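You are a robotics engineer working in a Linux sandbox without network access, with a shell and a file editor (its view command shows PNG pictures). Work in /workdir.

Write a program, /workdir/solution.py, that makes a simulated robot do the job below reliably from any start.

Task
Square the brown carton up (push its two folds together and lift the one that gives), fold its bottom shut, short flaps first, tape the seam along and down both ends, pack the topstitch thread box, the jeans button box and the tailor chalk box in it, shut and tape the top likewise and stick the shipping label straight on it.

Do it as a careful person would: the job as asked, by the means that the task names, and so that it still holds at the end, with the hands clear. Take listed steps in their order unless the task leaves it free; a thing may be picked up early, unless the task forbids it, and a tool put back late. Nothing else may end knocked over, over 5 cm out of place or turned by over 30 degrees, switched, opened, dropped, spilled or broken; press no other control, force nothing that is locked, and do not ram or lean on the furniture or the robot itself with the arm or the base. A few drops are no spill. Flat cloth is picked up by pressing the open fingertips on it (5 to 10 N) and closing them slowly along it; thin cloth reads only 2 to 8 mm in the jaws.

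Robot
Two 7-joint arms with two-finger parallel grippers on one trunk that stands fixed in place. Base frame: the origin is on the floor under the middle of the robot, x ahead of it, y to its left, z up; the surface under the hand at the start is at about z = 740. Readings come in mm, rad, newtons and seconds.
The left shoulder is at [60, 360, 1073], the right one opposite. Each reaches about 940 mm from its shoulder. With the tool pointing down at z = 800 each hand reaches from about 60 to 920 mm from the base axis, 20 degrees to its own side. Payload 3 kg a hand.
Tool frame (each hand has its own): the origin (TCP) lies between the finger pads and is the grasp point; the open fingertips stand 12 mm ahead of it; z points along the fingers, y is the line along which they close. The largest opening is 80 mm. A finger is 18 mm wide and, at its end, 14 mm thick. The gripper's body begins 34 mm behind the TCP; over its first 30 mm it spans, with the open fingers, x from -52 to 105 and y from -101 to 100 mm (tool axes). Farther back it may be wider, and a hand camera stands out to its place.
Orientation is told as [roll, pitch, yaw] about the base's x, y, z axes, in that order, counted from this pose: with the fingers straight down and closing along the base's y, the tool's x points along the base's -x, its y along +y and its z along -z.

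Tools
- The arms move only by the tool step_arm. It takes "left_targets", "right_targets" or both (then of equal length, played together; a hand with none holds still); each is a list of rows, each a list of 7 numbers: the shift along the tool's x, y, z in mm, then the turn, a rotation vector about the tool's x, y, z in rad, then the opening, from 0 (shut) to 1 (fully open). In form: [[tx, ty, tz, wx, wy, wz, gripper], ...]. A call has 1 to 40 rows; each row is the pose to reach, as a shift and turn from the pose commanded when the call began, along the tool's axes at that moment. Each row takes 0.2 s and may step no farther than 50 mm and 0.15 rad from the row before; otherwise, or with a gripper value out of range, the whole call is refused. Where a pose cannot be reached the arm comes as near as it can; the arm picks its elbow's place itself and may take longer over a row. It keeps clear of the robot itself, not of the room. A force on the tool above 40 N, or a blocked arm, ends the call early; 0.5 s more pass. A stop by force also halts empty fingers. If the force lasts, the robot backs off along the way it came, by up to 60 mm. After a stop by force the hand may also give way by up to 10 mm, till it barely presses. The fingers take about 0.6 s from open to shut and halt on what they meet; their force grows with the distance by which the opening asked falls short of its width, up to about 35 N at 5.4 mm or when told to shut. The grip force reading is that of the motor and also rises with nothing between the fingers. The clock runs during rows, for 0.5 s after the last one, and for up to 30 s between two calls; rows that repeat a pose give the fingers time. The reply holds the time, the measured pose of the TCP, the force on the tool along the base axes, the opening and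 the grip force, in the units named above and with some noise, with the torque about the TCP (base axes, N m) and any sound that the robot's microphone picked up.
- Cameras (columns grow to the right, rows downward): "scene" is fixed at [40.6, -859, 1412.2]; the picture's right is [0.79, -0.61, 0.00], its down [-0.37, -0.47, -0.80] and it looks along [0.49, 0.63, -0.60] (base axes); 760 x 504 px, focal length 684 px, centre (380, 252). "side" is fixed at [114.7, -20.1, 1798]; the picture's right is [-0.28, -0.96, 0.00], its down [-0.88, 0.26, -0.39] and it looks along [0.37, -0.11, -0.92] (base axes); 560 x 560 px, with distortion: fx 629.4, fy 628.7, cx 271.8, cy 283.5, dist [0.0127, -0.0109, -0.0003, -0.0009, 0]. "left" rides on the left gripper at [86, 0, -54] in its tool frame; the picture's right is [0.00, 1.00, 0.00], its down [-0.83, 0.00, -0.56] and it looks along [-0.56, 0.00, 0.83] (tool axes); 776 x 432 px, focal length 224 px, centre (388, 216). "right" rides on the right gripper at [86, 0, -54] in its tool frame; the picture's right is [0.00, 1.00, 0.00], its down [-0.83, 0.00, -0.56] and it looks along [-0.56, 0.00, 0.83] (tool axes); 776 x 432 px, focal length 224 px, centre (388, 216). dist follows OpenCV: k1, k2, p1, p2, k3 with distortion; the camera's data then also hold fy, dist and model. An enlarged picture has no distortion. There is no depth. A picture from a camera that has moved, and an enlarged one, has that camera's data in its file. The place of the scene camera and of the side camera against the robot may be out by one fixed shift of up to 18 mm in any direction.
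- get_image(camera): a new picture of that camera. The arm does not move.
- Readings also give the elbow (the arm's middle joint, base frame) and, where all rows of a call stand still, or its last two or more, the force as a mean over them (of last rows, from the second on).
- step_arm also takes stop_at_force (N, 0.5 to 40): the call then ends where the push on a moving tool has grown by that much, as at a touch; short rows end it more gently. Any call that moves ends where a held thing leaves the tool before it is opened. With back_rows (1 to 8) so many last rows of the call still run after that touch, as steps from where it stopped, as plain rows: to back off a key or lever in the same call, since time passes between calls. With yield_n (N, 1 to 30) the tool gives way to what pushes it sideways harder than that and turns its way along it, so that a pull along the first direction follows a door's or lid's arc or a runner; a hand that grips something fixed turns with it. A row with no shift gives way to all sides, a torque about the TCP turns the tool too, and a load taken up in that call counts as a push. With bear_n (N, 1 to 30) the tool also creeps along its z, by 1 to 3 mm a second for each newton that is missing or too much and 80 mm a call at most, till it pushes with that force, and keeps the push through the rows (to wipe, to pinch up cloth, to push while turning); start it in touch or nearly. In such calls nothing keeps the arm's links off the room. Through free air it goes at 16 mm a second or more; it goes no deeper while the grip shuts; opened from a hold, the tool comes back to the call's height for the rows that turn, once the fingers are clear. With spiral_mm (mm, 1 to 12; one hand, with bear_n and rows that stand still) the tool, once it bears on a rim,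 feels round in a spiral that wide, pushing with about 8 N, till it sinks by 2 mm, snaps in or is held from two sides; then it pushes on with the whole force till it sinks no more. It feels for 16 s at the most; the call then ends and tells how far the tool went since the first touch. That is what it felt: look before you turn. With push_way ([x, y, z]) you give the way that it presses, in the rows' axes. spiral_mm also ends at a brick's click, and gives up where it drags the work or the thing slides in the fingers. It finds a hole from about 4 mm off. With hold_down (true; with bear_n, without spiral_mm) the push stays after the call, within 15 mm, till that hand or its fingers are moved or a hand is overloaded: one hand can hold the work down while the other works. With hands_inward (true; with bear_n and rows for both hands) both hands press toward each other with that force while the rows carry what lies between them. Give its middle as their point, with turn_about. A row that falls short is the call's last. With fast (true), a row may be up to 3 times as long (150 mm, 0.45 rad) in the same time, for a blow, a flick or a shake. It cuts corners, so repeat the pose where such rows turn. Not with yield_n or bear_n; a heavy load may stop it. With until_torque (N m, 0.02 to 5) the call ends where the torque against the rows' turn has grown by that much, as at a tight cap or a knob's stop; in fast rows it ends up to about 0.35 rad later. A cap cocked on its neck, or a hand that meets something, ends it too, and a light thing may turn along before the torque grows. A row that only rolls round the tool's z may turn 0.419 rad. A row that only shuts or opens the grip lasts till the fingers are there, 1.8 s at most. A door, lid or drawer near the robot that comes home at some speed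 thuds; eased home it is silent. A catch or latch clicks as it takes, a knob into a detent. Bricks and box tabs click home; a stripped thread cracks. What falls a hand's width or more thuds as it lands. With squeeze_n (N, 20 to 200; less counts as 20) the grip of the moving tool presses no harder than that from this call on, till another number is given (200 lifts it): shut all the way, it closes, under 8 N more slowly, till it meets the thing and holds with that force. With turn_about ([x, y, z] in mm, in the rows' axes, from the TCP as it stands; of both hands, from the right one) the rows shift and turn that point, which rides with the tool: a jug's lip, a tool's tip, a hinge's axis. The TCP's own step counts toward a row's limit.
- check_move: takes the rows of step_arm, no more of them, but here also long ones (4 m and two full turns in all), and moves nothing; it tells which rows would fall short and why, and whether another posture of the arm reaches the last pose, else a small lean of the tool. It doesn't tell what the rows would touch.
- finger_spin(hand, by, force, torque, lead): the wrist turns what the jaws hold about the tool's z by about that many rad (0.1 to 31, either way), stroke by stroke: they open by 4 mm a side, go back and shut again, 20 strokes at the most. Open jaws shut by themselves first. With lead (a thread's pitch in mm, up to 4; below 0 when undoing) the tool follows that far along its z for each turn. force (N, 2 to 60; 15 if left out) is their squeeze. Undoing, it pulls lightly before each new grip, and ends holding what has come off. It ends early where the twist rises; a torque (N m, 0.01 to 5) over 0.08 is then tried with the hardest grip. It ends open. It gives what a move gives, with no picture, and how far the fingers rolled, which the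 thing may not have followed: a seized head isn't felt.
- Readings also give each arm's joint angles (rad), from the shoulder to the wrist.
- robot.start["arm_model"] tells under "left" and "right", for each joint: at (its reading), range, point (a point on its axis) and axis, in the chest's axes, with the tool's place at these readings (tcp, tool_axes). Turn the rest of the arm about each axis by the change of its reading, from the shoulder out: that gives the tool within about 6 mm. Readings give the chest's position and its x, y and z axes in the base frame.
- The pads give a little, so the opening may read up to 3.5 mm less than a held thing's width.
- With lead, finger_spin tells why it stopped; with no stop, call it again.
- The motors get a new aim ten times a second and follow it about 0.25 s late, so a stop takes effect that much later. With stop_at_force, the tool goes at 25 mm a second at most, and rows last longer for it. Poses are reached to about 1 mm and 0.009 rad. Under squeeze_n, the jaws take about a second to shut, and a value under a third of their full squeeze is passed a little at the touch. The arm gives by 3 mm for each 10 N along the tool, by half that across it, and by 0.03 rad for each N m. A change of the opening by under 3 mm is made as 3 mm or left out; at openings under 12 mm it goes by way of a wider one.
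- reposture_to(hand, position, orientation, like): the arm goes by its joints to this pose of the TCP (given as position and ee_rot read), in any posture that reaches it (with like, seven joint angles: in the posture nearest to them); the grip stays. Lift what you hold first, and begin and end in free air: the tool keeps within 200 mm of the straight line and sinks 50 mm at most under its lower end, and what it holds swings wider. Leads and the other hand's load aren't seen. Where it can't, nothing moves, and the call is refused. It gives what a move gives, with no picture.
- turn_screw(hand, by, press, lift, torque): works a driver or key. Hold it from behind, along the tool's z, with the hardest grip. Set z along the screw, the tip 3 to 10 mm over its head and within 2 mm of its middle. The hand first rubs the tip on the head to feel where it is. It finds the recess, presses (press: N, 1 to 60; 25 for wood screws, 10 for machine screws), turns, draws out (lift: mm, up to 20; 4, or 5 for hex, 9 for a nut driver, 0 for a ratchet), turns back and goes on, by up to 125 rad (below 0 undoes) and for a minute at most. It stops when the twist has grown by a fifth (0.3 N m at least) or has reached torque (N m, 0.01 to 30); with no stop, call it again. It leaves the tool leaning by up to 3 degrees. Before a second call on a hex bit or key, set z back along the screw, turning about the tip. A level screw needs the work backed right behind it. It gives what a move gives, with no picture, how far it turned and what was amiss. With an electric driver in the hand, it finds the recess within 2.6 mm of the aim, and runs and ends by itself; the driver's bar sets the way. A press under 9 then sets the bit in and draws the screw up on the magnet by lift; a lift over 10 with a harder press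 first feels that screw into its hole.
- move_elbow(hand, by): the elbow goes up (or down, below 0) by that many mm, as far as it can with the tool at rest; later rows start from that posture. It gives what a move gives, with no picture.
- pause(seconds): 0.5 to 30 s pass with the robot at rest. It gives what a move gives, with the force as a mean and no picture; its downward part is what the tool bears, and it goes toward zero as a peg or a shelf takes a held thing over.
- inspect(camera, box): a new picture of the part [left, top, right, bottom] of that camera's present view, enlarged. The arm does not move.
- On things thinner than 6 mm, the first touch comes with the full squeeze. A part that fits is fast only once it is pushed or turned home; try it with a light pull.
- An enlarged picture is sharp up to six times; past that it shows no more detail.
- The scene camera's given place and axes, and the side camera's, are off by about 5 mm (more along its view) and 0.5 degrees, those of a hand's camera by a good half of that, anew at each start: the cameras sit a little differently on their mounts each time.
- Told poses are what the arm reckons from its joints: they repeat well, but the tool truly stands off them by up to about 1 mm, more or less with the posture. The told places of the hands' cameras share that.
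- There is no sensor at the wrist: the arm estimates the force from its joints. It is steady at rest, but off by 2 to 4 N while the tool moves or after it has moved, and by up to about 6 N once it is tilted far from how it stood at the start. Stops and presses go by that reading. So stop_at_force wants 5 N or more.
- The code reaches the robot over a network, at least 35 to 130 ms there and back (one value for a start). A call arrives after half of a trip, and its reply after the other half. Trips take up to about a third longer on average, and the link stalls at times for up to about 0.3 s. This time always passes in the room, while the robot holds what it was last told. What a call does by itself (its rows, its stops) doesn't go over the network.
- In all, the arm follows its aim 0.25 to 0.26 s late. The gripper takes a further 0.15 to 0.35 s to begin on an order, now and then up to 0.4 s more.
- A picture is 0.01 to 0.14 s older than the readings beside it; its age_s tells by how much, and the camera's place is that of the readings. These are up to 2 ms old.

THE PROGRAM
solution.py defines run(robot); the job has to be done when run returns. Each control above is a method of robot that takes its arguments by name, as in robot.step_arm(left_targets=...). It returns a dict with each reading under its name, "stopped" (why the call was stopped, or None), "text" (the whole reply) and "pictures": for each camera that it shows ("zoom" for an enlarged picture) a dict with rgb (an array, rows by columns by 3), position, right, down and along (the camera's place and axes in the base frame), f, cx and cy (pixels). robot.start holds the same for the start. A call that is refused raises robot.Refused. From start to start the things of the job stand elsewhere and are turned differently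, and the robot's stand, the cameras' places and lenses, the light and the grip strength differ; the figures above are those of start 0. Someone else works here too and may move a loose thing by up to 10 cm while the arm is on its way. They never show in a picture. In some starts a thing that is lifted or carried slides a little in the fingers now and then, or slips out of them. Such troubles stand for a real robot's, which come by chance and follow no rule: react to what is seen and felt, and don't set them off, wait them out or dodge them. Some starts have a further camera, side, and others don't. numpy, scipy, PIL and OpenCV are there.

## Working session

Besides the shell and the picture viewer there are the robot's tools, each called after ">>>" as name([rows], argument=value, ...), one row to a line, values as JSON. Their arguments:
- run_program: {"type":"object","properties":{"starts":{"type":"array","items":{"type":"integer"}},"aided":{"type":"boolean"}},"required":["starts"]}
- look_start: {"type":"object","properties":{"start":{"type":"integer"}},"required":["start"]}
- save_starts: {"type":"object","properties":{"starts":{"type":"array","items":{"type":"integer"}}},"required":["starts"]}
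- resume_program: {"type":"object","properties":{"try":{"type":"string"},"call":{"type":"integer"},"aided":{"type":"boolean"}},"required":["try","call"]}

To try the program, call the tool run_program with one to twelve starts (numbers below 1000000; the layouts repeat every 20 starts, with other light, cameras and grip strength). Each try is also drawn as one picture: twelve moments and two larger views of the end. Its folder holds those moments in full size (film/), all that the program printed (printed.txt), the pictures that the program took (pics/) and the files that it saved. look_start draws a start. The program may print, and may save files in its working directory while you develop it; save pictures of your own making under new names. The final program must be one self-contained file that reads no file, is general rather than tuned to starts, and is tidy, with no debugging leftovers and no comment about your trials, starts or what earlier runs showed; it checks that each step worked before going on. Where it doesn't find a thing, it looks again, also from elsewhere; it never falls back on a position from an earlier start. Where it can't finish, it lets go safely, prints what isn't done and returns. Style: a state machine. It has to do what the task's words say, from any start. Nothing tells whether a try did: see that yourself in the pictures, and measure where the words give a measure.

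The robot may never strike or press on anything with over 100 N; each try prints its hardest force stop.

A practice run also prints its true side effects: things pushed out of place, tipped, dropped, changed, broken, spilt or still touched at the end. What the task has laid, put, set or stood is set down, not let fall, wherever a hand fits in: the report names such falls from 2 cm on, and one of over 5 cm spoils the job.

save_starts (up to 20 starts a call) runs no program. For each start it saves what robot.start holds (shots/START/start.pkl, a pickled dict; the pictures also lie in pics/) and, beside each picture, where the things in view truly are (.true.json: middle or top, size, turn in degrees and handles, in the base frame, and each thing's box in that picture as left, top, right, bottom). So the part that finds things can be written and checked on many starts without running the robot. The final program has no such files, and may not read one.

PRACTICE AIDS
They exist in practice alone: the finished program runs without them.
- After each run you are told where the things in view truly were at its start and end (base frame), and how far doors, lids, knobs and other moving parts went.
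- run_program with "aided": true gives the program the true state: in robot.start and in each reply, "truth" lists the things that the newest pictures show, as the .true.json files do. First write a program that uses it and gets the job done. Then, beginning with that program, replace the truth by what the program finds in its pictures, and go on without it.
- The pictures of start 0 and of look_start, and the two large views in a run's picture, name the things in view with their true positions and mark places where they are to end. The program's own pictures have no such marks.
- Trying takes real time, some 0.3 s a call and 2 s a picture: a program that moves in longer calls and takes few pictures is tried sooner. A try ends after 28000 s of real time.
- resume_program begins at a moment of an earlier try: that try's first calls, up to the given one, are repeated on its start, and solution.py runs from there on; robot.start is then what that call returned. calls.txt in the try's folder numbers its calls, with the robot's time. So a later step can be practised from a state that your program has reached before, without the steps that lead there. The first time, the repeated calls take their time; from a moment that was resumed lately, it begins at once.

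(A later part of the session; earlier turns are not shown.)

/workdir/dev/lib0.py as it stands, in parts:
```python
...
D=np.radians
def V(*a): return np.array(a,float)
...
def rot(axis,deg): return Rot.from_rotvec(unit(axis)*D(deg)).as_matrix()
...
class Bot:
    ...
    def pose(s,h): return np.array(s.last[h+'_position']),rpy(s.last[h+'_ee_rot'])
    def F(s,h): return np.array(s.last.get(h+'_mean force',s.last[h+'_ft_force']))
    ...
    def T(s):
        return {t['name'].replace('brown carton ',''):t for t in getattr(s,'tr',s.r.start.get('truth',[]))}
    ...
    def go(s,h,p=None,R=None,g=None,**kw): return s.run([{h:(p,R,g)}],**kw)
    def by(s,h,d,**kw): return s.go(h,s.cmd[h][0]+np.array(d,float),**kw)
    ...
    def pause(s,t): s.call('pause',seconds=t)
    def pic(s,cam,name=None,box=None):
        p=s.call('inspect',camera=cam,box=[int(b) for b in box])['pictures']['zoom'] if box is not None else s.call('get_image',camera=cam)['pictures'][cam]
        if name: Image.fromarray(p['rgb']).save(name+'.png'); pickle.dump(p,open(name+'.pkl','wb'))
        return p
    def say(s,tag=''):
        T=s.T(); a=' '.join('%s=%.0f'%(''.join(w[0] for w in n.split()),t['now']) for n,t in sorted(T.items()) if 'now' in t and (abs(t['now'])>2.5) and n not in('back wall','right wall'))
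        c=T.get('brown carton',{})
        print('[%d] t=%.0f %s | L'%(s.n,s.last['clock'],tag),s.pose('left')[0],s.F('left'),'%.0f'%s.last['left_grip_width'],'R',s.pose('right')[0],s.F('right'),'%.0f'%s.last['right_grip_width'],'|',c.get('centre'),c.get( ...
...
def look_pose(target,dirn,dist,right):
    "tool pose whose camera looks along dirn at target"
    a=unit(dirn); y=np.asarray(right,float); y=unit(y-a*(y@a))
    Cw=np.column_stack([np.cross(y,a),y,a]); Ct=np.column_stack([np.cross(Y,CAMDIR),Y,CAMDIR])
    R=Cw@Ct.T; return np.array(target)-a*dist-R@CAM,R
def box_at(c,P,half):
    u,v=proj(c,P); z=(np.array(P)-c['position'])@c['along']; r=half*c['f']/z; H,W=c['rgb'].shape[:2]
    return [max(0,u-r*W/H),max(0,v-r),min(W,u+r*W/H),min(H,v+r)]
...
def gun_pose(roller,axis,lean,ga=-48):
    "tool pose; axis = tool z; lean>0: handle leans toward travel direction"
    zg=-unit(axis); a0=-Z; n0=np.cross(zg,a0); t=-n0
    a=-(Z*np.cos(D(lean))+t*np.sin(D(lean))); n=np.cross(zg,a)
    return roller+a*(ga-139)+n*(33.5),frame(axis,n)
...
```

>>> resume_program(try="023_start7", call=115, aided=true)

```text
start 7: the program ran to its end; ended at 284 s after 39 calls; force stops 0; side effects: kit carton back bottom is still touched; kit carton front bottom is still touched; kit gun is still touched; picture: runs/024_start7/film.png
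truly, at the start (base frame, mm): brown carton middle [485.0, -200.0, 742.0], turned -90.0 degrees; topstitch thread box middle [515.0, 164.0, 757.0], turned 78.0 degrees; brown carton inside top [440.0, -200.0, 818.0], turned -90.0 degrees; jeans button box middle [348.0, -5.0, 755.0], turned -48.0 degrees; tailor chalk box middle [327.0, 236.0, 752.0], turned 91.0 degrees; shipping label middle [595.0, 80.0, 815.0], turned -90.0 degrees; label feeder middle [621.0, 80.0, 777.0], turned -90.0 degrees; brown carton back top flap middle [574.0, -350.0, 751.0], turned to 0.0 degrees (shut 90.0, open 0.0); brown carton front top flap middle [574.0, -200.0, 742.0], turned to 0.0 degrees (shut 90.0, open 0.0); brown carton left top flap middle [570.0, -165.0, 748.0], turned to 0.0 degrees (shut 90.0, open 0.0); brown carton back wall middle [485.0, -350.0, 751.0], turned to 178.0 degrees (shut 90.0, open 0.0); carton leaflet middle [814.0, -250.0, 873.0], turned -90.0 degrees; brown carton right top flap middle [570.0, -385.0, 744.0], turned to -0.0 degrees (shut 90.0, open 0.0); brown carton left wall middle [485.0, -165.0, 748.0], turned to 2.0 degrees (shut 90.0, open 0.0); brown carton right wall middle [485.0, -385.0, 744.0], turned to 2.0 degrees (shut 90.0, open 0.0); brown carton back bottom flap middle [396.0, -350.0, 751.0], turned to 0.0 degrees (shut 90.0, open 0.0)
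truly, at the end (base frame, mm): brown carton middle [499.0, -332.0, 866.0], turned 20.0 degrees; topstitch thread box middle [515.0, 164.0, 757.0], turned 78.0 degrees; brown carton inside top [473.0, -260.0, 911.0], turned 20.0 degrees; jeans button box middle [348.0, -5.0, 755.0], turned -48.0 degrees; tailor chalk box middle [327.0, 236.0, 752.0], turned 91.0 degrees; shipping label middle [595.0, 88.0, 815.0], turned -93.0 degrees; brown carton left bottom flap middle [407.0, -286.0, 906.0], turned to 100.7 degrees (shut 90.0, open 0.0); red tape gun middle [644.0, -465.0, 1034.0], turned -25.0 degrees; brown carton left wall middle [371.0, -297.0, 866.0], turned to 87.4 degrees (shut 90.0, open 0.0); brown carton front bottom flap middle [486.0, -297.0, 918.0], turned to 88.6 degrees (shut 90.0, open 0.0); brown carton back bottom flap middle [466.0, -222.0, 918.0], turned to 89.1 degrees (shut 90.0, open 0.0); brown carton back wall middle [453.0, -186.0, 866.0], turned to 92.6 degrees (shut 90.0, open 0.0); brown carton right bottom flap middle [545.0, -232.0, 907.0], turned to 99.6 degrees (shut 90.0, open 0.0); brown carton left top flap middle [371.0, -297.0, 782.0], turned to 0.0 degrees (shut 90.0, open 0.0); brown carton front top flap middle [499.0, -332.0, 778.0], turned to 0.9 degrees (shut 90.0, open 0.0); brown carton back top flap middle [453.0, -186.0, 778.0], turned to 0.9 degrees (shut 90.0, open 0.0)
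truly, parts that move: brown carton back top flap turns from 90 (shut) to 0 (open) degrees: 0 at the start, 0 to 1.5 on the way, 0.9 at the end; brown carton front top flap turns from 90 (shut) to 0 (open) degrees: 0 at the start, 0 to 1.6 on the way, 0.9 at the end; brown carton left top flap turns from 90 (shut) to 0 (open) degrees: 0 at the start, 0 to 0 on the way, 0 at the end; brown carton back wall turns from 90 (shut) to 0 (open) degrees: 178 at the start, 91 to 178 on the way, 92.6 at the end; brown carton right top flap turns from 90 (shut) to 0 (open) degrees: -0 at the start, -0 to -0 on the way, -0 at the end; brown carton left wall turns from 90 (shut) to 0 (open) degrees: 2 at the start, 2 to 89 on the way, 87.4 at the end; brown carton right wall turns from 90 (shut) to 0 (open) degrees: 2 at the start, 2 to 89 on the way, 87.4 at the end; brown carton back bottom flap turns from 90 (shut) to 0 (open) degrees: 0 at the start, -2.1 to 90.5 on the way, 89.1 at the end
7.5 -260.5  917. ]
[10] t=237 in | L [ 441.  -161.6  982.4] [-1.6  0.9  0.1] 80 R [ 513.3 -358.   983.1] [ 1.4  2.1 -1.8] 80 | [501.0, -334.0, 866.0] 20.0 90 lbf=101 lw=87 rbf=100
[-1.375, -0.374, 2.318, 2.108, 1.107, 0.401, -1.127] [0.098, -0.002, -0.267, 2.309, 0.517, 1.19, -2.372]
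[12] t=240 to 15 | L [ 450.3 -185.5  981.7] [-3.3  8.2  2. ] 80 R [ 505.2 -334.3  983.2] [ 1.4 -4.2 -0.8] 80 | [500.0, -333.0, 866.0] 20.0 90 bbf=13 fbf=12 lbf=101 lw=87 rbf=100
[14] t=243 to 30 | L [ 456.  -199.3  977.2] [-1.4  8.6  2.3] 80 R [ 500.1 -320.1  979.1] [ 1.1 -4.7  1.6] 80 | [500.0, -334.0, 866.0] 20.0 90 bbf=28 fbf=27 lbf=101 lw=87 rbf=100
[16] t=247 to 60 | L [ 463.6 -221.5  957.5] [-0.2  4.7  5.2] 80 R [ 492.  -297.7  958.5] [ 0.1 -1.9  4.8] 80 | [500.0, -334.0, 866.0] 20.0 90 bbf=56 fbf=57 lbf=101 lw=88 rbf=100
[18] t=250 to 90 | L [ 466.  -227.9  937.9] [-0.1 -1.8  6.2] 80 R [ 489.5 -291.1  937.6] [0.1 4.9 5.3] 80 | [500.0, -334.0, 866.0] 20.0 90 bbf=85 fbf=85 lbf=101 lw=88 rbf=100
[20] t=253 to 97 | L [ 466.4 -228.6  933.7] [-1.  -1.7  7.5] 80 R [ 489.4 -291.   933.6] [-0.7  4.6  6.5] 80 | [500.0, -334.0, 866.0] 20.0 90 bbf=90 fbf=91 lbf=101 lw=88 rbf=100
[22] t=256 back | L [ 441.4 -164.  1055.1] [-0.1  1.3 -0.4] 80 R [ 512.9 -355.7 1057.3] [-1.1  2.7 -1.3] 80 | [500.0, -334.0, 866.0] 20.0 90 bbf=50 fbf=50 lbf=101 lw=88 rbf=100
[27] t=266 press | L [ 407.4 -285.9  940.1] [ 0.9 -1.5  8.2] 48 R [ 425.  -594.  1019.2] [ 0.1  0.9 -1.2] 44 | [499.0, -332.0, 866.0] 20.0 90 bbf=83 fbf=82 lbf=101 lw=87 rbf=100
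[29] t=268 press | L [ 407.4 -285.9  938.3] [-0.3 -0.3  6.7] 48 R [ 425.1 -594.  1019.3] [ 0.1  0.9 -1.2] 44 | [499.0, -332.0, 866.0] 20.0 90 bbf=85 fbf=84 lbf=101 lw=87 rbf=100
[31] t=270 press | L [ 407.9 -286.6  937.1] [-0.5  0.8  9.6] 47 R [ 425.1 -593.9 1019.3] [ 0.1  0.9 -1.2] 44 | [499.0, -332.0, 866.0] 20.0 90 bbf=86 fbf=86 lbf=101 lw=87 rbf=100
[33] t=272 press | L [ 407.5 -286.   935.4] [ 0.  -1.6  9.6] 47 R [ 425.  -593.9 1019.3] [ 0.1  0.9 -1.2] 44 | [499.0, -332.0, 866.0] 20.0 90 bbf=88 fbf=87 lbf=101 lw=87 rbf=100
  [38] ['right hand out of reach, approached as far as the arm can: row 17 (row 17: the arm would meet the other arm; short by 15.0 mm and 0.07 rad)']
[38] t=284 ABORT | L [ 407.6 -286.4  934.4] [ 1.4 -0.3  7.8] 47 R [ 607.9 -466.7 1070.4] [-0.8  0.7 -6.2] 22 | [499.0, -332.0, 866.0] 20.0 90 bbf=89 fbf=89 lbf=101 lw=87 rbf=100
[-1.312, -0.993, 2.155, 1.4, 0.489, 1.056, 1.257] [-0.136, 0.682, -0.358, 1.183, 0.602, 2.248, 0.215]
aborted
```

```bash
cd /workdir; cut -c1-250 runs/024*/printed.txt | sed -n '5,16p'; dev/mont s0 s1 s2 abort
```

```text
[10] t=237 in | L [ 441.  -161.6  982.4] [-1.6  0.9  0.1] 80 R [ 513.3 -358.   983.1] [ 1.4  2.1 -1.8] 80 | [501.0, -334.0, 866.0] 20.0 90 lbf=101 lw=87 rbf=100
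[-1.375, -0.374, 2.318, 2.108, 1.107, 0.401, -1.127] [0.098, -0.002, -0.267, 2.309, 0.517, 1.19, -2.372]
[12] t=240 to 15 | L [ 450.3 -185.5  981.7] [-3.3  8.2  2. ] 80 R [ 505.2 -334.3  983.2] [ 1.4 -4.2 -0.8] 80 | [500.0, -333.0, 866.0] 20.0 90 bbf=13 fbf=12 lbf=101 lw=87 rbf=100
[14] t=243 to 30 | L [ 456.  -199.3  977.2] [-1.4  8.6  2.3] 80 R [ 500.1 -320.1  979.1] [ 1.1 -4.7  1.6] 80 | [500.0, -334.0, 866.0] 20.0 90 bbf=28 fbf=27 lbf=101 lw=87 rbf=100
[16] t=247 to 60 | L [ 463.6 -221.5  957.5] [-0.2  4.7  5.2] 80 R [ 492.  -297.7  958.5] [ 0.1 -1.9  4.8] 80 | [500.0, -334.0, 866.0] 20.0 90 bbf=56 fbf=57 lbf=101 lw=88 rbf=100
[18] t=250 to 90 | L [ 466.  -227.9  937.9] [-0.1 -1.8  6.2] 80 R [ 489.5 -291.1  937.6] [0.1 4.9 5.3] 80 | [500.0, -334.0, 866.0] 20.0 90 bbf=85 fbf=85 lbf=101 lw=88 rbf=100
[20] t=253 to 97 | L [ 466.4 -228.6  933.7] [-1.  -1.7  7.5] 80 R [ 489.4 -291.   933.6] [-0.7  4.6  6.5] 80 | [500.0, -334.0, 866.0] 20.0 90 bbf=90 fbf=91 lbf=101 lw=88 rbf=100
[22] t=256 back | L [ 441.4 -164.  1055.1] [-0.1  1.3 -0.4] 80 R [ 512.9 -355.7 1057.3] [-1.1  2.7 -1.3] 80 | [500.0, -334.0, 866.0] 20.0 90 bbf=50 fbf=50 lbf=101 lw=88 rbf=100
[27] t=266 press | L [ 407.4 -285.9  940.1] [ 0.9 -1.5  8.2] 48 R [ 425.  -594.  1019.2] [ 0.1  0.9 -1.2] 44 | [499.0, -332.0, 866.0] 20.0 90 bbf=83 fbf=82 lbf=101 lw=87 rbf=100
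[29] t=268 press | L [ 407.4 -285.9  938.3] [-0.3 -0.3  6.7] 48 R [ 425.1 -594.  1019.3] [ 0.1  0.9 -1.2] 44 | [499.0, -332.0, 866.0] 20.0 90 bbf=85 fbf=84 lbf=101 lw=87 rbf=100
[31] t=270 press | L [ 407.9 -286.6  937.1] [-0.5  0.8  9.6] 47 R [ 425.1 -593.9 1019.3] [ 0.1  0.9 -1.2] 44 | [499.0, -332.0, 866.0] 20.0 90 bbf=86 fbf=86 lbf=101 lw=87 rbf=100
[33] t=272 press | L [ 407.5 -286.   935.4] [ 0.  -1.6  9.6] 47 R [ 425.  -593.9 1019.3] [ 0.1  0.9 -1.2] 44 | [499.0, -332.0, 866.0] 20.0 90 bbf=88 fbf=87 lbf=101 lw=87 rbf=100
/workdir/runs/024_start7 3
```

View /workdir/v/a.png

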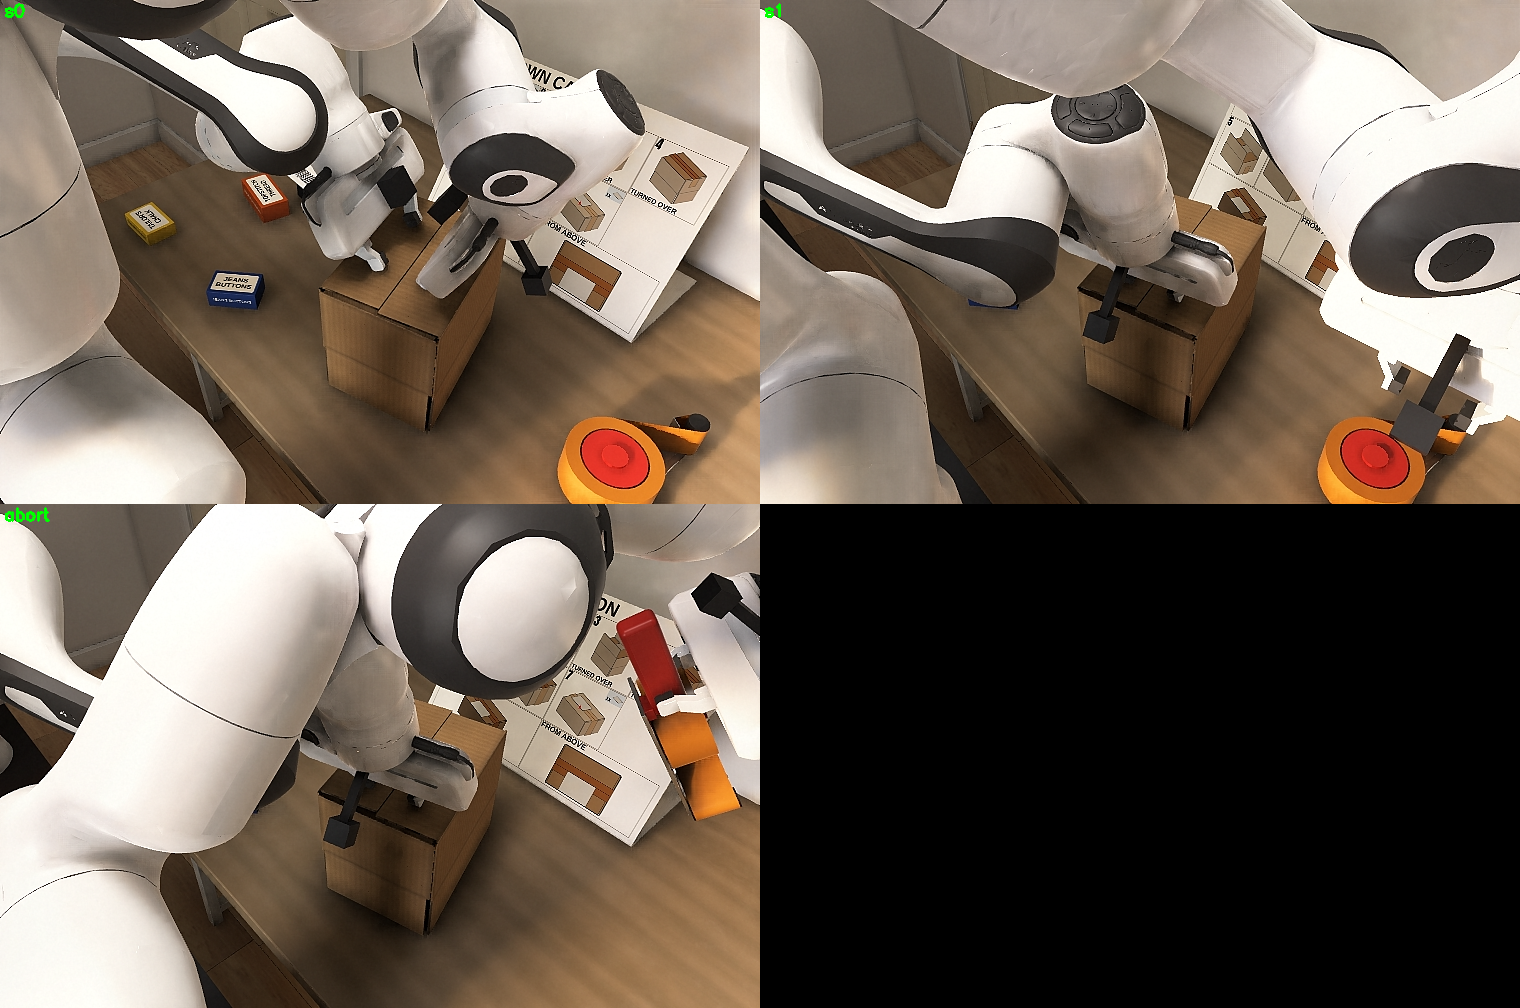

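```bash
cd /workdir
cat > dev/e16.py <<'E'
def run(robot):
    b=Bot(robot); C=V(476,-259,919); e1=rot(Z,20)@X; e2=np.cross(Z,e1); known=set(b.T())
    p,R=b.cmd['left']; piv=p+R@V(9,0,12)
    b.run([{'left':(piv+rot(e2,a)@(p-piv)-Z*(1+a/10),rot(e2,a)@R)} for a in (5,10,15,20)],w=0.05); b.pause(0.6); b.say('up')
    while b.F('left')[2]<17: b.by('left',-Z*1.5); b.pause(0.6); b.say('press')
    def G(s,z,l): return {'right':gun_pose(C+e1*s+Z*z,e2,l)}
    def rep(t):
        b.pause(0.6); p,R=b.pose('right'); r=p+R@V(-187,-33.5,0)-C; F=b.F('right'); c=b.T().get('brown carton',{})
        print('[%d]'%b.n,t,'roller',V(r@e1,r@e2,r[2]),'F',V(F@e1,F@e2,F[2]),'L',b.F('left'),c.get('centre'),c.get('yaw'),[(n,b.T()[n]) for n in b.T() if 'tape' in n and 'gun' not in n])
    b.run([G(150,-50,-10)],v=20,w=0.08); rep('ready'); print(b.last['right_joint angles']); b.pic('scene','s0')
    b.run([G(118,-50,-10)],v=3,stop_at_force=5); rep('touch')
    r=b.cmd['right'][0]+b.cmd['right'][1]@V(-187,-33.5,0)-C; s=r@e1-1; print(s)
    b.run([G(s,-25,-10)],v=4); rep('up'); b.run([G(s,0,-10)],v=4); rep('up'); b.pic('scene','s1')
    r=s-114
    b.run([G(114+r*np.cos(D(a)),r*np.sin(D(a)),-10) for a in (30,60,90)],v=3); rep('corner')
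    b.run([G(70,r,-10)],v=4); rep('top'); b.pic('scene','s2'); b.pic('left','l0')
E
dev/mk e16.py
```

```text
(no output)
```

>>> resume_program(try="024_start7", call=153, aided=true)

```text
start 7: the program ran to its end; ended at 320 s after 26 calls; force stops 0; side effects: kit carton back bottom is still touched; kit carton front bottom is still touched; kit gun is still touched; picture: runs/025_start7/film.png
truly, at the start (base frame, mm): brown carton middle [485.0, -200.0, 742.0], turned -90.0 degrees; topstitch thread box middle [515.0, 164.0, 757.0], turned 78.0 degrees; brown carton inside top [440.0, -200.0, 818.0], turned -90.0 degrees; jeans button box middle [348.0, -5.0, 755.0], turned -48.0 degrees; tailor chalk box middle [327.0, 236.0, 752.0], turned 91.0 degrees; shipping label middle [595.0, 80.0, 815.0], turned -90.0 degrees; label feeder middle [621.0, 80.0, 777.0], turned -90.0 degrees; brown carton back top flap middle [574.0, -350.0, 751.0], turned to 0.0 degrees (shut 90.0, open 0.0); brown carton front top flap middle [574.0, -200.0, 742.0], turned to 0.0 degrees (shut 90.0, open 0.0); brown carton left top flap middle [570.0, -165.0, 748.0], turned to 0.0 degrees (shut 90.0, open 0.0); brown carton back wall middle [485.0, -350.0, 751.0], turned to 178.0 degrees (shut 90.0, open 0.0); carton leaflet middle [814.0, -250.0, 873.0], turned -90.0 degrees; brown carton right top flap middle [570.0, -385.0, 744.0], turned to -0.0 degrees (shut 90.0, open 0.0); brown carton left wall middle [485.0, -165.0, 748.0], turned to 2.0 degrees (shut 90.0, open 0.0); brown carton right wall middle [485.0, -385.0, 744.0], turned to 2.0 degrees (shut 90.0, open 0.0); brown carton back bottom flap middle [396.0, -350.0, 751.0], turned to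 0.0 degrees (shut 90.0, open 0.0)
truly, at the end (base frame, mm): brown carton middle [498.0, -334.0, 866.0], turned 20.0 degrees; topstitch thread box middle [515.0, 164.0, 757.0], turned 78.0 degrees; brown carton inside top [472.0, -262.0, 911.0], turned 20.0 degrees; jeans button box middle [348.0, -5.0, 755.0], turned -48.0 degrees; tailor chalk box middle [327.0, 236.0, 752.0], turned 91.0 degrees; shipping label middle [595.0, 88.0, 815.0], turned -93.0 degrees; brown carton left bottom flap middle [402.0, -287.0, 906.0], turned to 100.7 degrees (shut 90.0, open 0.0); red tape gun middle [624.0, -205.0, 1067.0], turned 24.0 degrees; brown carton front bottom flap middle [485.0, -299.0, 920.0], turned to 86.1 degrees (shut 90.0, open 0.0); brown carton back bottom flap middle [459.0, -226.0, 919.0], turned to 86.8 degrees (shut 90.0, open 0.0); brown carton left wall middle [367.0, -300.0, 866.0], turned to 89.9 degrees (shut 90.0, open 0.0); brown carton back wall middle [446.0, -190.0, 866.0], turned to 90.1 degrees (shut 90.0, open 0.0); brown carton right bottom flap middle [542.0, -237.0, 907.0], turned to 99.5 degrees (shut 90.0, open 0.0); brown carton left top flap middle [367.0, -300.0, 782.0], turned to -0.0 degrees (shut 90.0, open 0.0); brown carton front top flap middle [498.0, -334.0, 778.0], turned to 1.4 degrees (shut 90.0, open 0.0); brown carton back top flap middle [446.0, -190.0, 778.0], turned to 0.2 degrees (shut 90.0, open 0.0)
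truly, parts that move: brown carton back top flap turns from 90 (shut) to 0 (open) degrees: 0 at the start, 0 to 1.5 on the way, 0.2 at the end; brown carton front top flap turns from 90 (shut) to 0 (open) degrees: 0 at the start, 0 to 1.7 on the way, 1.4 at the end; brown carton left top flap turns from 90 (shut) to 0 (open) degrees: 0 at the start, 0 to 0 on the way, -0 at the end; brown carton back wall turns from 90 (shut) to 0 (open) degrees: 178 at the start, 90.1 to 178 on the way, 90.1 at the end; brown carton right top flap turns from 90 (shut) to 0 (open) degrees: -0 at the start, -0 to -0 on the way, -0 at the end; brown carton left wall turns from 90 (shut) to 0 (open) degrees: 2 at the start, 2 to 89.9 on the way, 89.9 at the end; brown carton right wall turns from 90 (shut) to 0 (open) degrees: 2 at the start, 2 to 88.7 on the way, 87.4 at the end; brown carton back bottom flap turns from 90 (shut) to 0 (open) degrees: 0 at the start, -2.1 to 90.6 on the way, 86.8 at the end
[2] t=288 up | L [ 411.9 -284.8  931. ] [0.4 2.2 9.3] 47 R [ 607.9 -466.7 1070.4] [-0.3  1.3 -6.4] 22 | [499.0, -332.0, 866.0] 20.0 90 bbf=90 fbf=90 lbf=101 lw=87 rbf=100
[4] t=290 press | L [ 411.9 -284.8  930.9] [-0.8  1.2 11.5] 47 R [ 607.8 -466.7 1070.5] [-0.3  1.3 -6.4] 22 | [499.0, -332.0, 866.0] 20.0 90 bbf=90 fbf=90 lbf=101 lw=87 rbf=100
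[6] t=292 press | L [ 411.9 -284.9  930.8] [-1.4  2.  14.9] 47 R [ 607.8 -466.7 1070.5] [-0.3  1.3 -6.3] 22 | [499.0, -332.0, 866.0] 20.0 90 bbf=91 fbf=90 lbf=101 lw=87 rbf=100
[8] t=294 press | L [ 411.9 -285.   930.8] [-1.6  2.  16.8] 47 R [ 607.7 -466.7 1070.5] [-0.3  1.3 -6.3] 22 | [499.0, -332.0, 866.0] 20.0 90 bbf=91 fbf=90 lbf=101 lw=87 rbf=100
[10] t=296 press | L [ 412.1 -285.3  930.7] [-2.   2.1 20.2] 47 R [ 607.7 -466.6 1070.6] [-0.4  1.2 -6.3] 22 | [499.0, -333.0, 866.0] 20.0 90 bbf=91 fbf=91 lbf=101 lw=87 rbf=100
[12] ready roller [151.   -0.8 -49.8] F [ 0.8  2.2 -8.2] L [-1.6  1.3 20.5] [499.0, -333.0, 866.0] 20.0 []
[0.042, 0.71, -0.152, 1.487, 1.386, 1.969, 1.061]
  [14] ["stopped in row 11 (right hand): the force on the tool changed by as much as was asked; the commanded pose now lies on the row's line, as far along as "]
[15] touch roller [126.2   0.3 -50.6] F [ 2.6  2.7 -5.9] L [-0.9  1.7  6.8] [500.0, -333.0, 866.0] 20.0 []
125.18220478821502
[17] up roller [126.4  -0.7 -26.1] F [ 3.2  2.  -7. ] L [-1.   1.5  6.7] [500.0, -333.0, 866.0] 20.0 []
[19] up roller [125.8  -1.5  -0.9] F [ 3.3  2.6 -6.9] L [-1.   1.4  6.6] [500.0, -333.0, 866.0] 20.0 []
  [21] ['heard: rip']
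[22] corner roller [117.   -0.8  10.1] F [ 5.7  2.5 -7.9] L [-1.6  0.9  6.7] [499.0, -334.0, 867.0] 20.0 []
[24] top roller [80.7 -0.1 15.6] F [10.6  2.3  7.8] L [-4.   0.3  7.7] [498.0, -334.0, 866.0] 20.0 []
```

```bash
cd /workdir; cut -c1-250 runs/025*/printed.txt | head -5; dev/mont s0 s1 s2 l0 abort
```

```text
[2] t=288 up | L [ 411.9 -284.8  931. ] [0.4 2.2 9.3] 47 R [ 607.9 -466.7 1070.4] [-0.3  1.3 -6.4] 22 | [499.0, -332.0, 866.0] 20.0 90 bbf=90 fbf=90 lbf=101 lw=87 rbf=100
[4] t=290 press | L [ 411.9 -284.8  930.9] [-0.8  1.2 11.5] 47 R [ 607.8 -466.7 1070.5] [-0.3  1.3 -6.4] 22 | [499.0, -332.0, 866.0] 20.0 90 bbf=90 fbf=90 lbf=101 lw=87 rbf=100
[6] t=292 press | L [ 411.9 -284.9  930.8] [-1.4  2.  14.9] 47 R [ 607.8 -466.7 1070.5] [-0.3  1.3 -6.3] 22 | [499.0, -332.0, 866.0] 20.0 90 bbf=91 fbf=90 lbf=101 lw=87 rbf=100
[8] t=294 press | L [ 411.9 -285.   930.8] [-1.6  2.  16.8] 47 R [ 607.7 -466.7 1070.5] [-0.3  1.3 -6.3] 22 | [499.0, -332.0, 866.0] 20.0 90 bbf=91 fbf=90 lbf=101 lw=87 rbf=100
[10] t=296 press | L [ 412.1 -285.3  930.7] [-2.   2.1 20.2] 47 R [ 607.7 -466.6 1070.6] [-0.4  1.2 -6.3] 22 | [499.0, -333.0, 866.0] 20.0 90 bbf=91 fbf=91 lbf=101 lw=87 rbf=100
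/workdir/runs/025_start7 4
```

View /workdir/v/a.png

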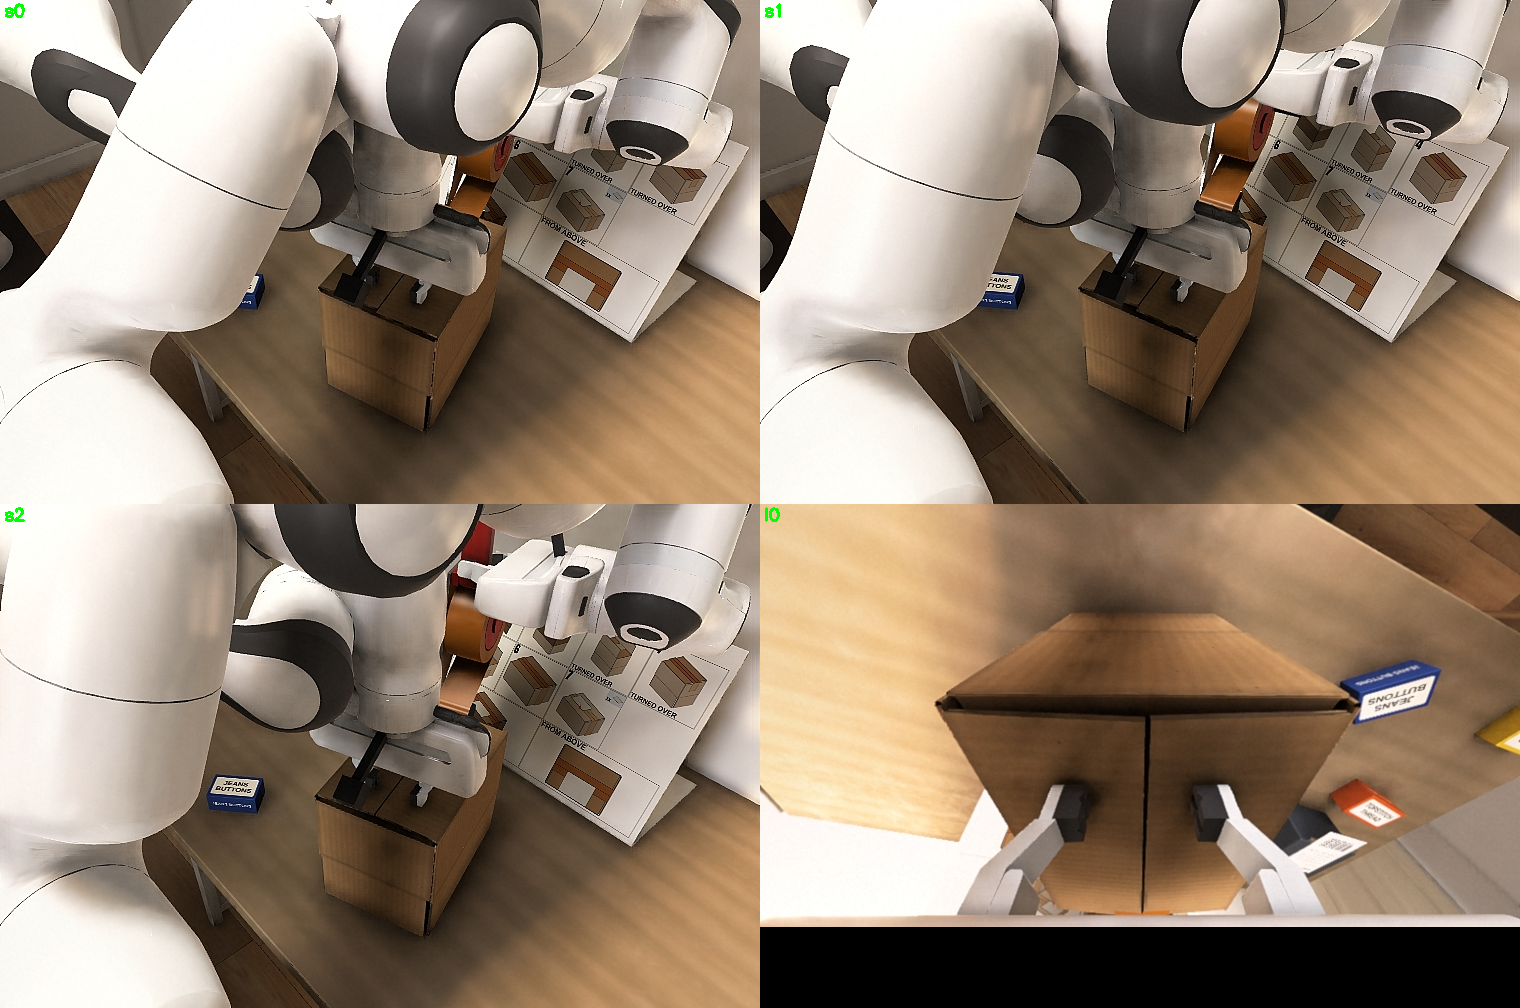

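```bash
cd /workdir
cat > dev/e17.py <<'E'
def run(robot):
    b=Bot(robot); C=V(473,-262,919); e1=rot(Z,20)@X; e2=np.cross(Z,e1)
    def G(s,z,l): return {'right':gun_pose(C+e1*s+Z*z,e2,l)}
    def rep(t):
        b.pause(0.6); p,R=b.pose('right'); r=p+R@V(-187,-33.5,0)-C; F=b.F('right'); T=b.T(); c=T.get('brown carton',{})
        print('[%d]'%b.n,t,'roller',V(r@e1,r@e2,r[2]),'F',V(F@e1,F@e2,F[2]),'L',b.F('left'),c.get('centre'),c.get('yaw'),c.get('tilt'),[T.get(n+' bottom flap',{}).get('now') for n in('back','front')])
    b.by('left',Z*40,v=10); rep('left off'); b.by('left',e2*150+Z*40)
    p,R=look_pose(C+e1*100,-e2*0.8-Z*0.55+e1*0.1,200,e1); b.go('left',p,R); b.pic('left','l0')
    p,R=look_pose(C+e1*100-Z*20,-e2*0.8-Z*0.35-e1*0.5,200,e1); b.go('left',p,R); b.pic('left','l1'); b.pic('scene','s0'); print(sorted(b.T()))
    b.run([G(40,14,0)],v=4); rep('top'); b.pic('left','l2')
E
dev/mk e17.py
```

```text
(no output)
```

>>> resume_program(try="025_start7", call=179, aided=true)

```text
start 7: the program ran to its end; ended at 336 s after 11 calls; force stops 0; side effects: kit gun is still touched; picture: runs/026_start7/film.png
truly, at the start (base frame, mm): brown carton middle [485.0, -200.0, 742.0], turned -90.0 degrees; topstitch thread box middle [515.0, 164.0, 757.0], turned 78.0 degrees; brown carton inside top [440.0, -200.0, 818.0], turned -90.0 degrees; jeans button box middle [348.0, -5.0, 755.0], turned -48.0 degrees; tailor chalk box middle [327.0, 236.0, 752.0], turned 91.0 degrees; shipping label middle [595.0, 80.0, 815.0], turned -90.0 degrees; label feeder middle [621.0, 80.0, 777.0], turned -90.0 degrees; brown carton back top flap middle [574.0, -350.0, 751.0], turned to 0.0 degrees (shut 90.0, open 0.0); brown carton front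 top flap middle [574.0, -200.0, 742.0], turned to 0.0 degrees (shut 90.0, open 0.0); brown carton left top flap middle [570.0, -165.0, 748.0], turned to 0.0 degrees (shut 90.0, open 0.0); brown carton back wall middle [485.0, -350.0, 751.0], turned to 178.0 degrees (shut 90.0, open 0.0); carton leaflet middle [814.0, -250.0, 873.0], turned -90.0 degrees; brown carton right top flap middle [570.0, -385.0, 744.0], turned to -0.0 degrees (shut 90.0, open 0.0); brown carton left wall middle [485.0, -165.0, 748.0], turned to 2.0 degrees (shut 90.0, open 0.0); brown carton right wall middle [485.0, -385.0, 744.0], turned to 2.0 degrees (shut 90.0, open 0.0); brown carton back bottom flap middle [396.0, -350.0, 751.0], turned to 0.0 degrees (shut 90.0, open 0.0)
truly, at the end (base frame, mm): brown carton middle [441.0, -339.0, 866.0], turned 18.0 degrees; topstitch thread box middle [515.0, 164.0, 757.0], turned 78.0 degrees; jeans button box middle [348.0, -5.0, 755.0], turned -48.0 degrees; tailor chalk box middle [327.0, 236.0, 752.0], turned 91.0 degrees; shipping label middle [595.0, 88.0, 815.0], turned -93.0 degrees; red tape gun middle [554.0, -233.0, 1065.0], turned -161.0 degrees; brown carton right wall middle [526.0, -231.0, 866.0], turned to 88.5 degrees (shut 90.0, open 0.0); brown carton right bottom flap middle [490.0, -242.0, 907.0], turned to 99.5 degrees (shut 90.0, open 0.0); brown carton back bottom flap middle [407.0, -219.0, 942.0], turned to 49.9 degrees (shut 90.0, open 0.0); brown carton front bottom flap middle [432.0, -312.0, 942.0], turned to 48.4 degrees (shut 90.0, open 0.0); brown carton right top flap middle [526.0, -231.0, 782.0], turned to -0.0 degrees (shut 90.0, open 0.0); brown carton back wall middle [398.0, -192.0, 866.0], turned to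 91.5 degrees (shut 90.0, open 0.0); carton leaflet middle [814.0, -250.0, 873.0], turned -90.0 degrees; brown carton back top flap middle [398.0, -192.0, 778.0], turned to 0.6 degrees (shut 90.0, open 0.0); brown carton left bottom flap middle [349.0, -289.0, 906.0], turned to 100.6 degrees (shut 90.0, open 0.0); label feeder middle [621.0, 87.0, 777.0], turned -93.0 degrees
truly, parts that move: brown carton back top flap turns from 90 (shut) to 0 (open) degrees: 0 at the start, 0 to 1 on the way, 0.6 at the end; brown carton front top flap turns from 90 (shut) to 0 (open) degrees: 0 at the start, 0 to 1.7 on the way, 1.3 at the end; brown carton left top flap turns from 90 (shut) to 0 (open) degrees: 0 at the start, 0 to 0 on the way, -0 at the end; brown carton back wall turns from 90 (shut) to 0 (open) degrees: 178 at the start, 90.1 to 178 on the way, 91.5 at the end; brown carton right top flap turns from 90 (shut) to 0 (open) degrees: -0 at the start, -0 to -0 on the way, -0 at the end; brown carton left wall turns from 90 (shut) to 0 (open) degrees: 2 at the start, 2 to 89.9 on the way, 88.3 at the end; brown carton right wall turns from 90 (shut) to 0 (open) degrees: 2 at the start, 2 to 88.5 on the way, 88.5 at the end; brown carton back bottom flap turns from 90 (shut) to 0 (open) degrees: 0 at the start, 0 to 90.6 on the way, 49.9 at the end
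  [1] ['heard: rip']
[2] left off roller [72.1  0.4 12.1] F [ 0.6  2.5 -5.8] L [-1.1  1.6 -0.6] [455.0, -351.0, 866.0] 21.0 90 [53.8, 53.4]
['back bottom flap', 'back top flap', 'back wall', 'brown carton', 'carton leaflet', 'front bottom flap', 'inside', 'jeans button box', 'left bottom flap', 'red tape gun', 'right bottom flap', 'right top flap', 'right wall', 'shipping label', 'tailor chalk box', 'topstitch thread box']
[10] top roller [28.2 -1.9 13.2] F [ 1.2  1.4 -7.5] L [-0.1  1.5 -1. ] [441.0, -339.0, 866.0] 18.0 90 [49.9, 48.4]
```

```bash
cd /workdir; dev/mont l0 l1 s0 l2 abort
```

```text
/workdir/runs/026_start7 4
```

View /workdir/v/a.png

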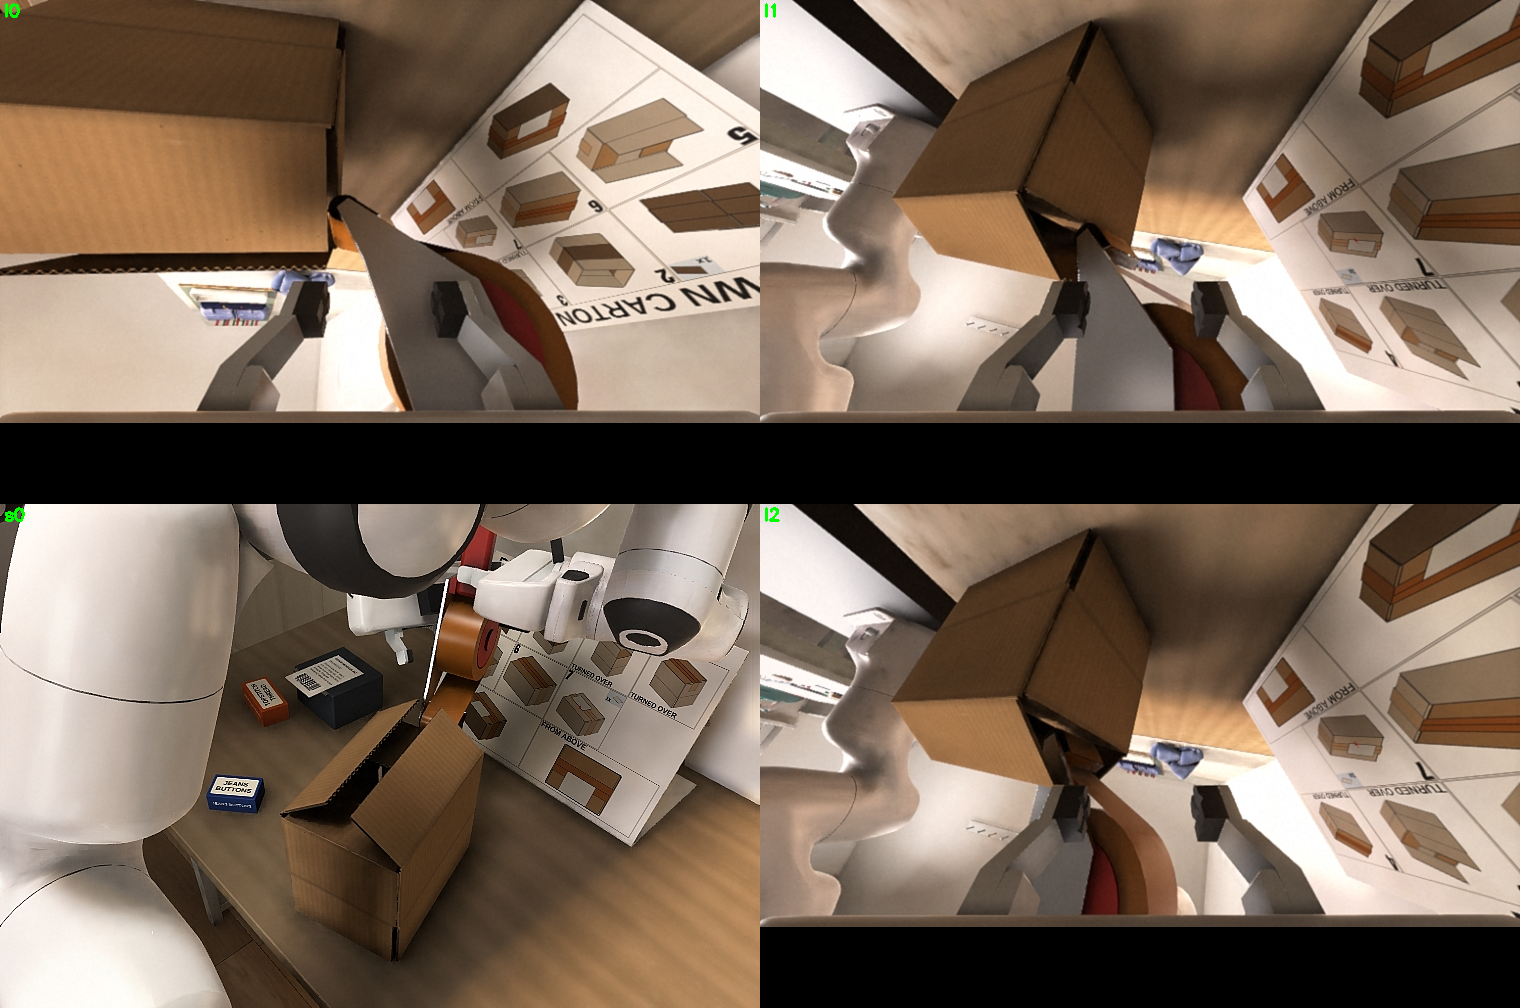

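```bash
cd /workdir; cat >> dev/lib0.py <<'E'
class Tp:
    def __init__(s,b,C,yaw=20): s.b=b; s.C=C; s.e1=rot(Z,yaw)@X; s.e2=np.cross(Z,s.e1)
    def G(s,x,z,l,y=0): return {'right':gun_pose(s.C+s.e1*x+Z*z+s.e2*y,s.e2,l)}
    def loc(s,v): return V(v@s.e1,v@s.e2,v[2])
    def roller(s,cmd=False): p,R=s.b.cmd['right'] if cmd else s.b.pose('right'); return s.loc(p+R@V(-187,-33.5,0)-s.C)
    def rep(s,t):
        b=s.b; b.pause(0.6); T=b.T(); c=T.get('brown carton',{})
        print('[%d]'%b.n,t,'roller',s.roller(),'F',s.loc(b.F('right')),'L',s.loc(b.F('left')),c.get('centre'),c.get('yaw'),c.get('tilt'),[T.get(n+' flap',{}).get('now') for n in('back bottom','front bottom')])
E
cat > dev/e18.py <<'E'
def run(robot):
    b=Bot(robot); t=Tp(b,V(476,-259,919)); C,e1,e2=t.C,t.e1,t.e2
    b.by('left',Z*40,v=10); t.rep('left off'); b.by('left',e2*150+Z*40)
    p,R=look_pose(C+e1*112-Z*20,-e2*0.8-Z*0.35-e1*0.5,200,e1); b.go('left',p,R); c=b.pic('left','l0'); b.pic('left','l1',box_at(c,C+e1*112-Z*10,70))
    b.by('right',e1*30,v=4); t.rep('away'); b.pic('left','l2',box_at(c,C+e1*112-Z*10,70))
E
dev/mk e18.py; sed -n '168,180p' runs/025_start7/calls.txt
```

```text
168 305.3 s pause
169 307.1 s step_arm
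170 308.3 s pause
171 310.3 s step_arm
172 311.6 s pause
173 311.7 s get_image
174 313.7 s step_arm
175 314.9 s pause
176 317.8 s step_arm
177 319.0 s pause
178 319.1 s get_image
179 319.5 s get_image
```

>>> resume_program(try="025_start7", call=172, aided=true)

```text
start 7: the program ran to its end; ended at 325 s after 9 calls; force stops 0; side effects: kit gun is still touched; picture: runs/027_start7/film.png
truly, at the start (base frame, mm): brown carton middle [485.0, -200.0, 742.0], turned -90.0 degrees; topstitch thread box middle [515.0, 164.0, 757.0], turned 78.0 degrees; brown carton inside top [440.0, -200.0, 818.0], turned -90.0 degrees; jeans button box middle [348.0, -5.0, 755.0], turned -48.0 degrees; tailor chalk box middle [327.0, 236.0, 752.0], turned 91.0 degrees; shipping label middle [595.0, 80.0, 815.0], turned -90.0 degrees; label feeder middle [621.0, 80.0, 777.0], turned -90.0 degrees; brown carton back top flap middle [574.0, -350.0, 751.0], turned to 0.0 degrees (shut 90.0, open 0.0); brown carton front top flap middle [574.0, -200.0, 742.0], turned to 0.0 degrees (shut 90.0, open 0.0); brown carton left top flap middle [570.0, -165.0, 748.0], turned to 0.0 degrees (shut 90.0, open 0.0); brown carton back wall middle [485.0, -350.0, 751.0], turned to 178.0 degrees (shut 90.0, open 0.0); carton leaflet middle [814.0, -250.0, 873.0], turned -90.0 degrees; brown carton right top flap middle [570.0, -385.0, 744.0], turned to -0.0 degrees (shut 90.0, open 0.0); brown carton left wall middle [485.0, -165.0, 748.0], turned to 2.0 degrees (shut 90.0, open 0.0); brown carton right wall middle [485.0, -385.0, 744.0], turned to 2.0 degrees (shut 90.0, open 0.0); brown carton back bottom flap middle [396.0, -350.0, 751.0], turned to 0.0 degrees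 (shut 90.0, open 0.0)
truly, at the end (base frame, mm): brown carton middle [486.0, -325.0, 866.0], turned 16.0 degrees; topstitch thread box middle [515.0, 164.0, 757.0], turned 78.0 degrees; brown carton inside top [464.0, -251.0, 911.0], turned 16.0 degrees; jeans button box middle [348.0, -5.0, 755.0], turned -48.0 degrees; tailor chalk box middle [327.0, 236.0, 752.0], turned 91.0 degrees; shipping label middle [595.0, 88.0, 815.0], turned -93.0 degrees; red tape gun middle [691.0, -181.0, 1045.0], turned -160.0 degrees; brown carton right bottom flap middle [538.0, -228.0, 907.0], turned to 99.5 degrees (shut 90.0, open 0.0); brown carton right wall middle [574.0, -219.0, 866.0], turned to 87.5 degrees (shut 90.0, open 0.0); brown carton back bottom flap middle [457.0, -205.0, 940.0], turned to 53.4 degrees (shut 90.0, open 0.0); brown carton back wall middle [448.0, -176.0, 866.0], turned to 92.5 degrees (shut 90.0, open 0.0); brown carton right top flap middle [574.0, -219.0, 782.0], turned to -0.0 degrees (shut 90.0, open 0.0); brown carton front bottom flap middle [477.0, -295.0, 940.0], turned to 53.4 degrees (shut 90.0, open 0.0); brown carton back top flap middle [448.0, -176.0, 778.0], turned to 0.3 degrees (shut 90.0, open 0.0); brown carton left bottom flap middle [396.0, -273.0, 906.0], turned to 100.7 degrees (shut 90.0, open 0.0); carton leaflet middle [814.0, -250.0, 873.0], turned -90.0 degrees
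truly, parts that move: brown carton back top flap turns from 90 (shut) to 0 (open) degrees: 0 at the start, 0 to 1 on the way, 0.3 at the end; brown carton front top flap turns from 90 (shut) to 0 (open) degrees: 0 at the start, 0 to 1.7 on the way, 1.1 at the end; brown carton left top flap turns from 90 (shut) to 0 (open) degrees: 0 at the start, 0 to 0 on the way, 0 at the end; brown carton back wall turns from 90 (shut) to 0 (open) degrees: 178 at the start, 92.5 to 178 on the way, 92.5 at the end; brown carton right top flap turns from 90 (shut) to 0 (open) degrees: -0 at the start, -0 to -0 on the way, -0 at the end; brown carton left wall turns from 90 (shut) to 0 (open) degrees: 2 at the start, 2 to 87.5 on the way, 87.5 at the end; brown carton right wall turns from 90 (shut) to 0 (open) degrees: 2 at the start, 2 to 87.5 on the way, 87.5 at the end; brown carton back bottom flap turns from 90 (shut) to 0 (open) degrees: 0 at the start, 0 to 90.6 on the way, 53.4 at the end
[2] left off roller [122.7  -1.6  -0.5] F [ 0.6  3.  -7.2] L [-0.9  1.9 -1.2] [497.0, -334.0, 866.0] 20.0 90 [54.8, 53.4]
[8] away roller [153.   -1.2  -0.2] F [-0.2  1.7 -6.3] L [ 1.   1.9 -1. ] [486.0, -325.0, 866.0] 16.0 90 [53.4, 53.4]
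```

```bash
cd /workdir; dev/mont l1 l2 abort
```

```text
/workdir/runs/027_start7 2
```

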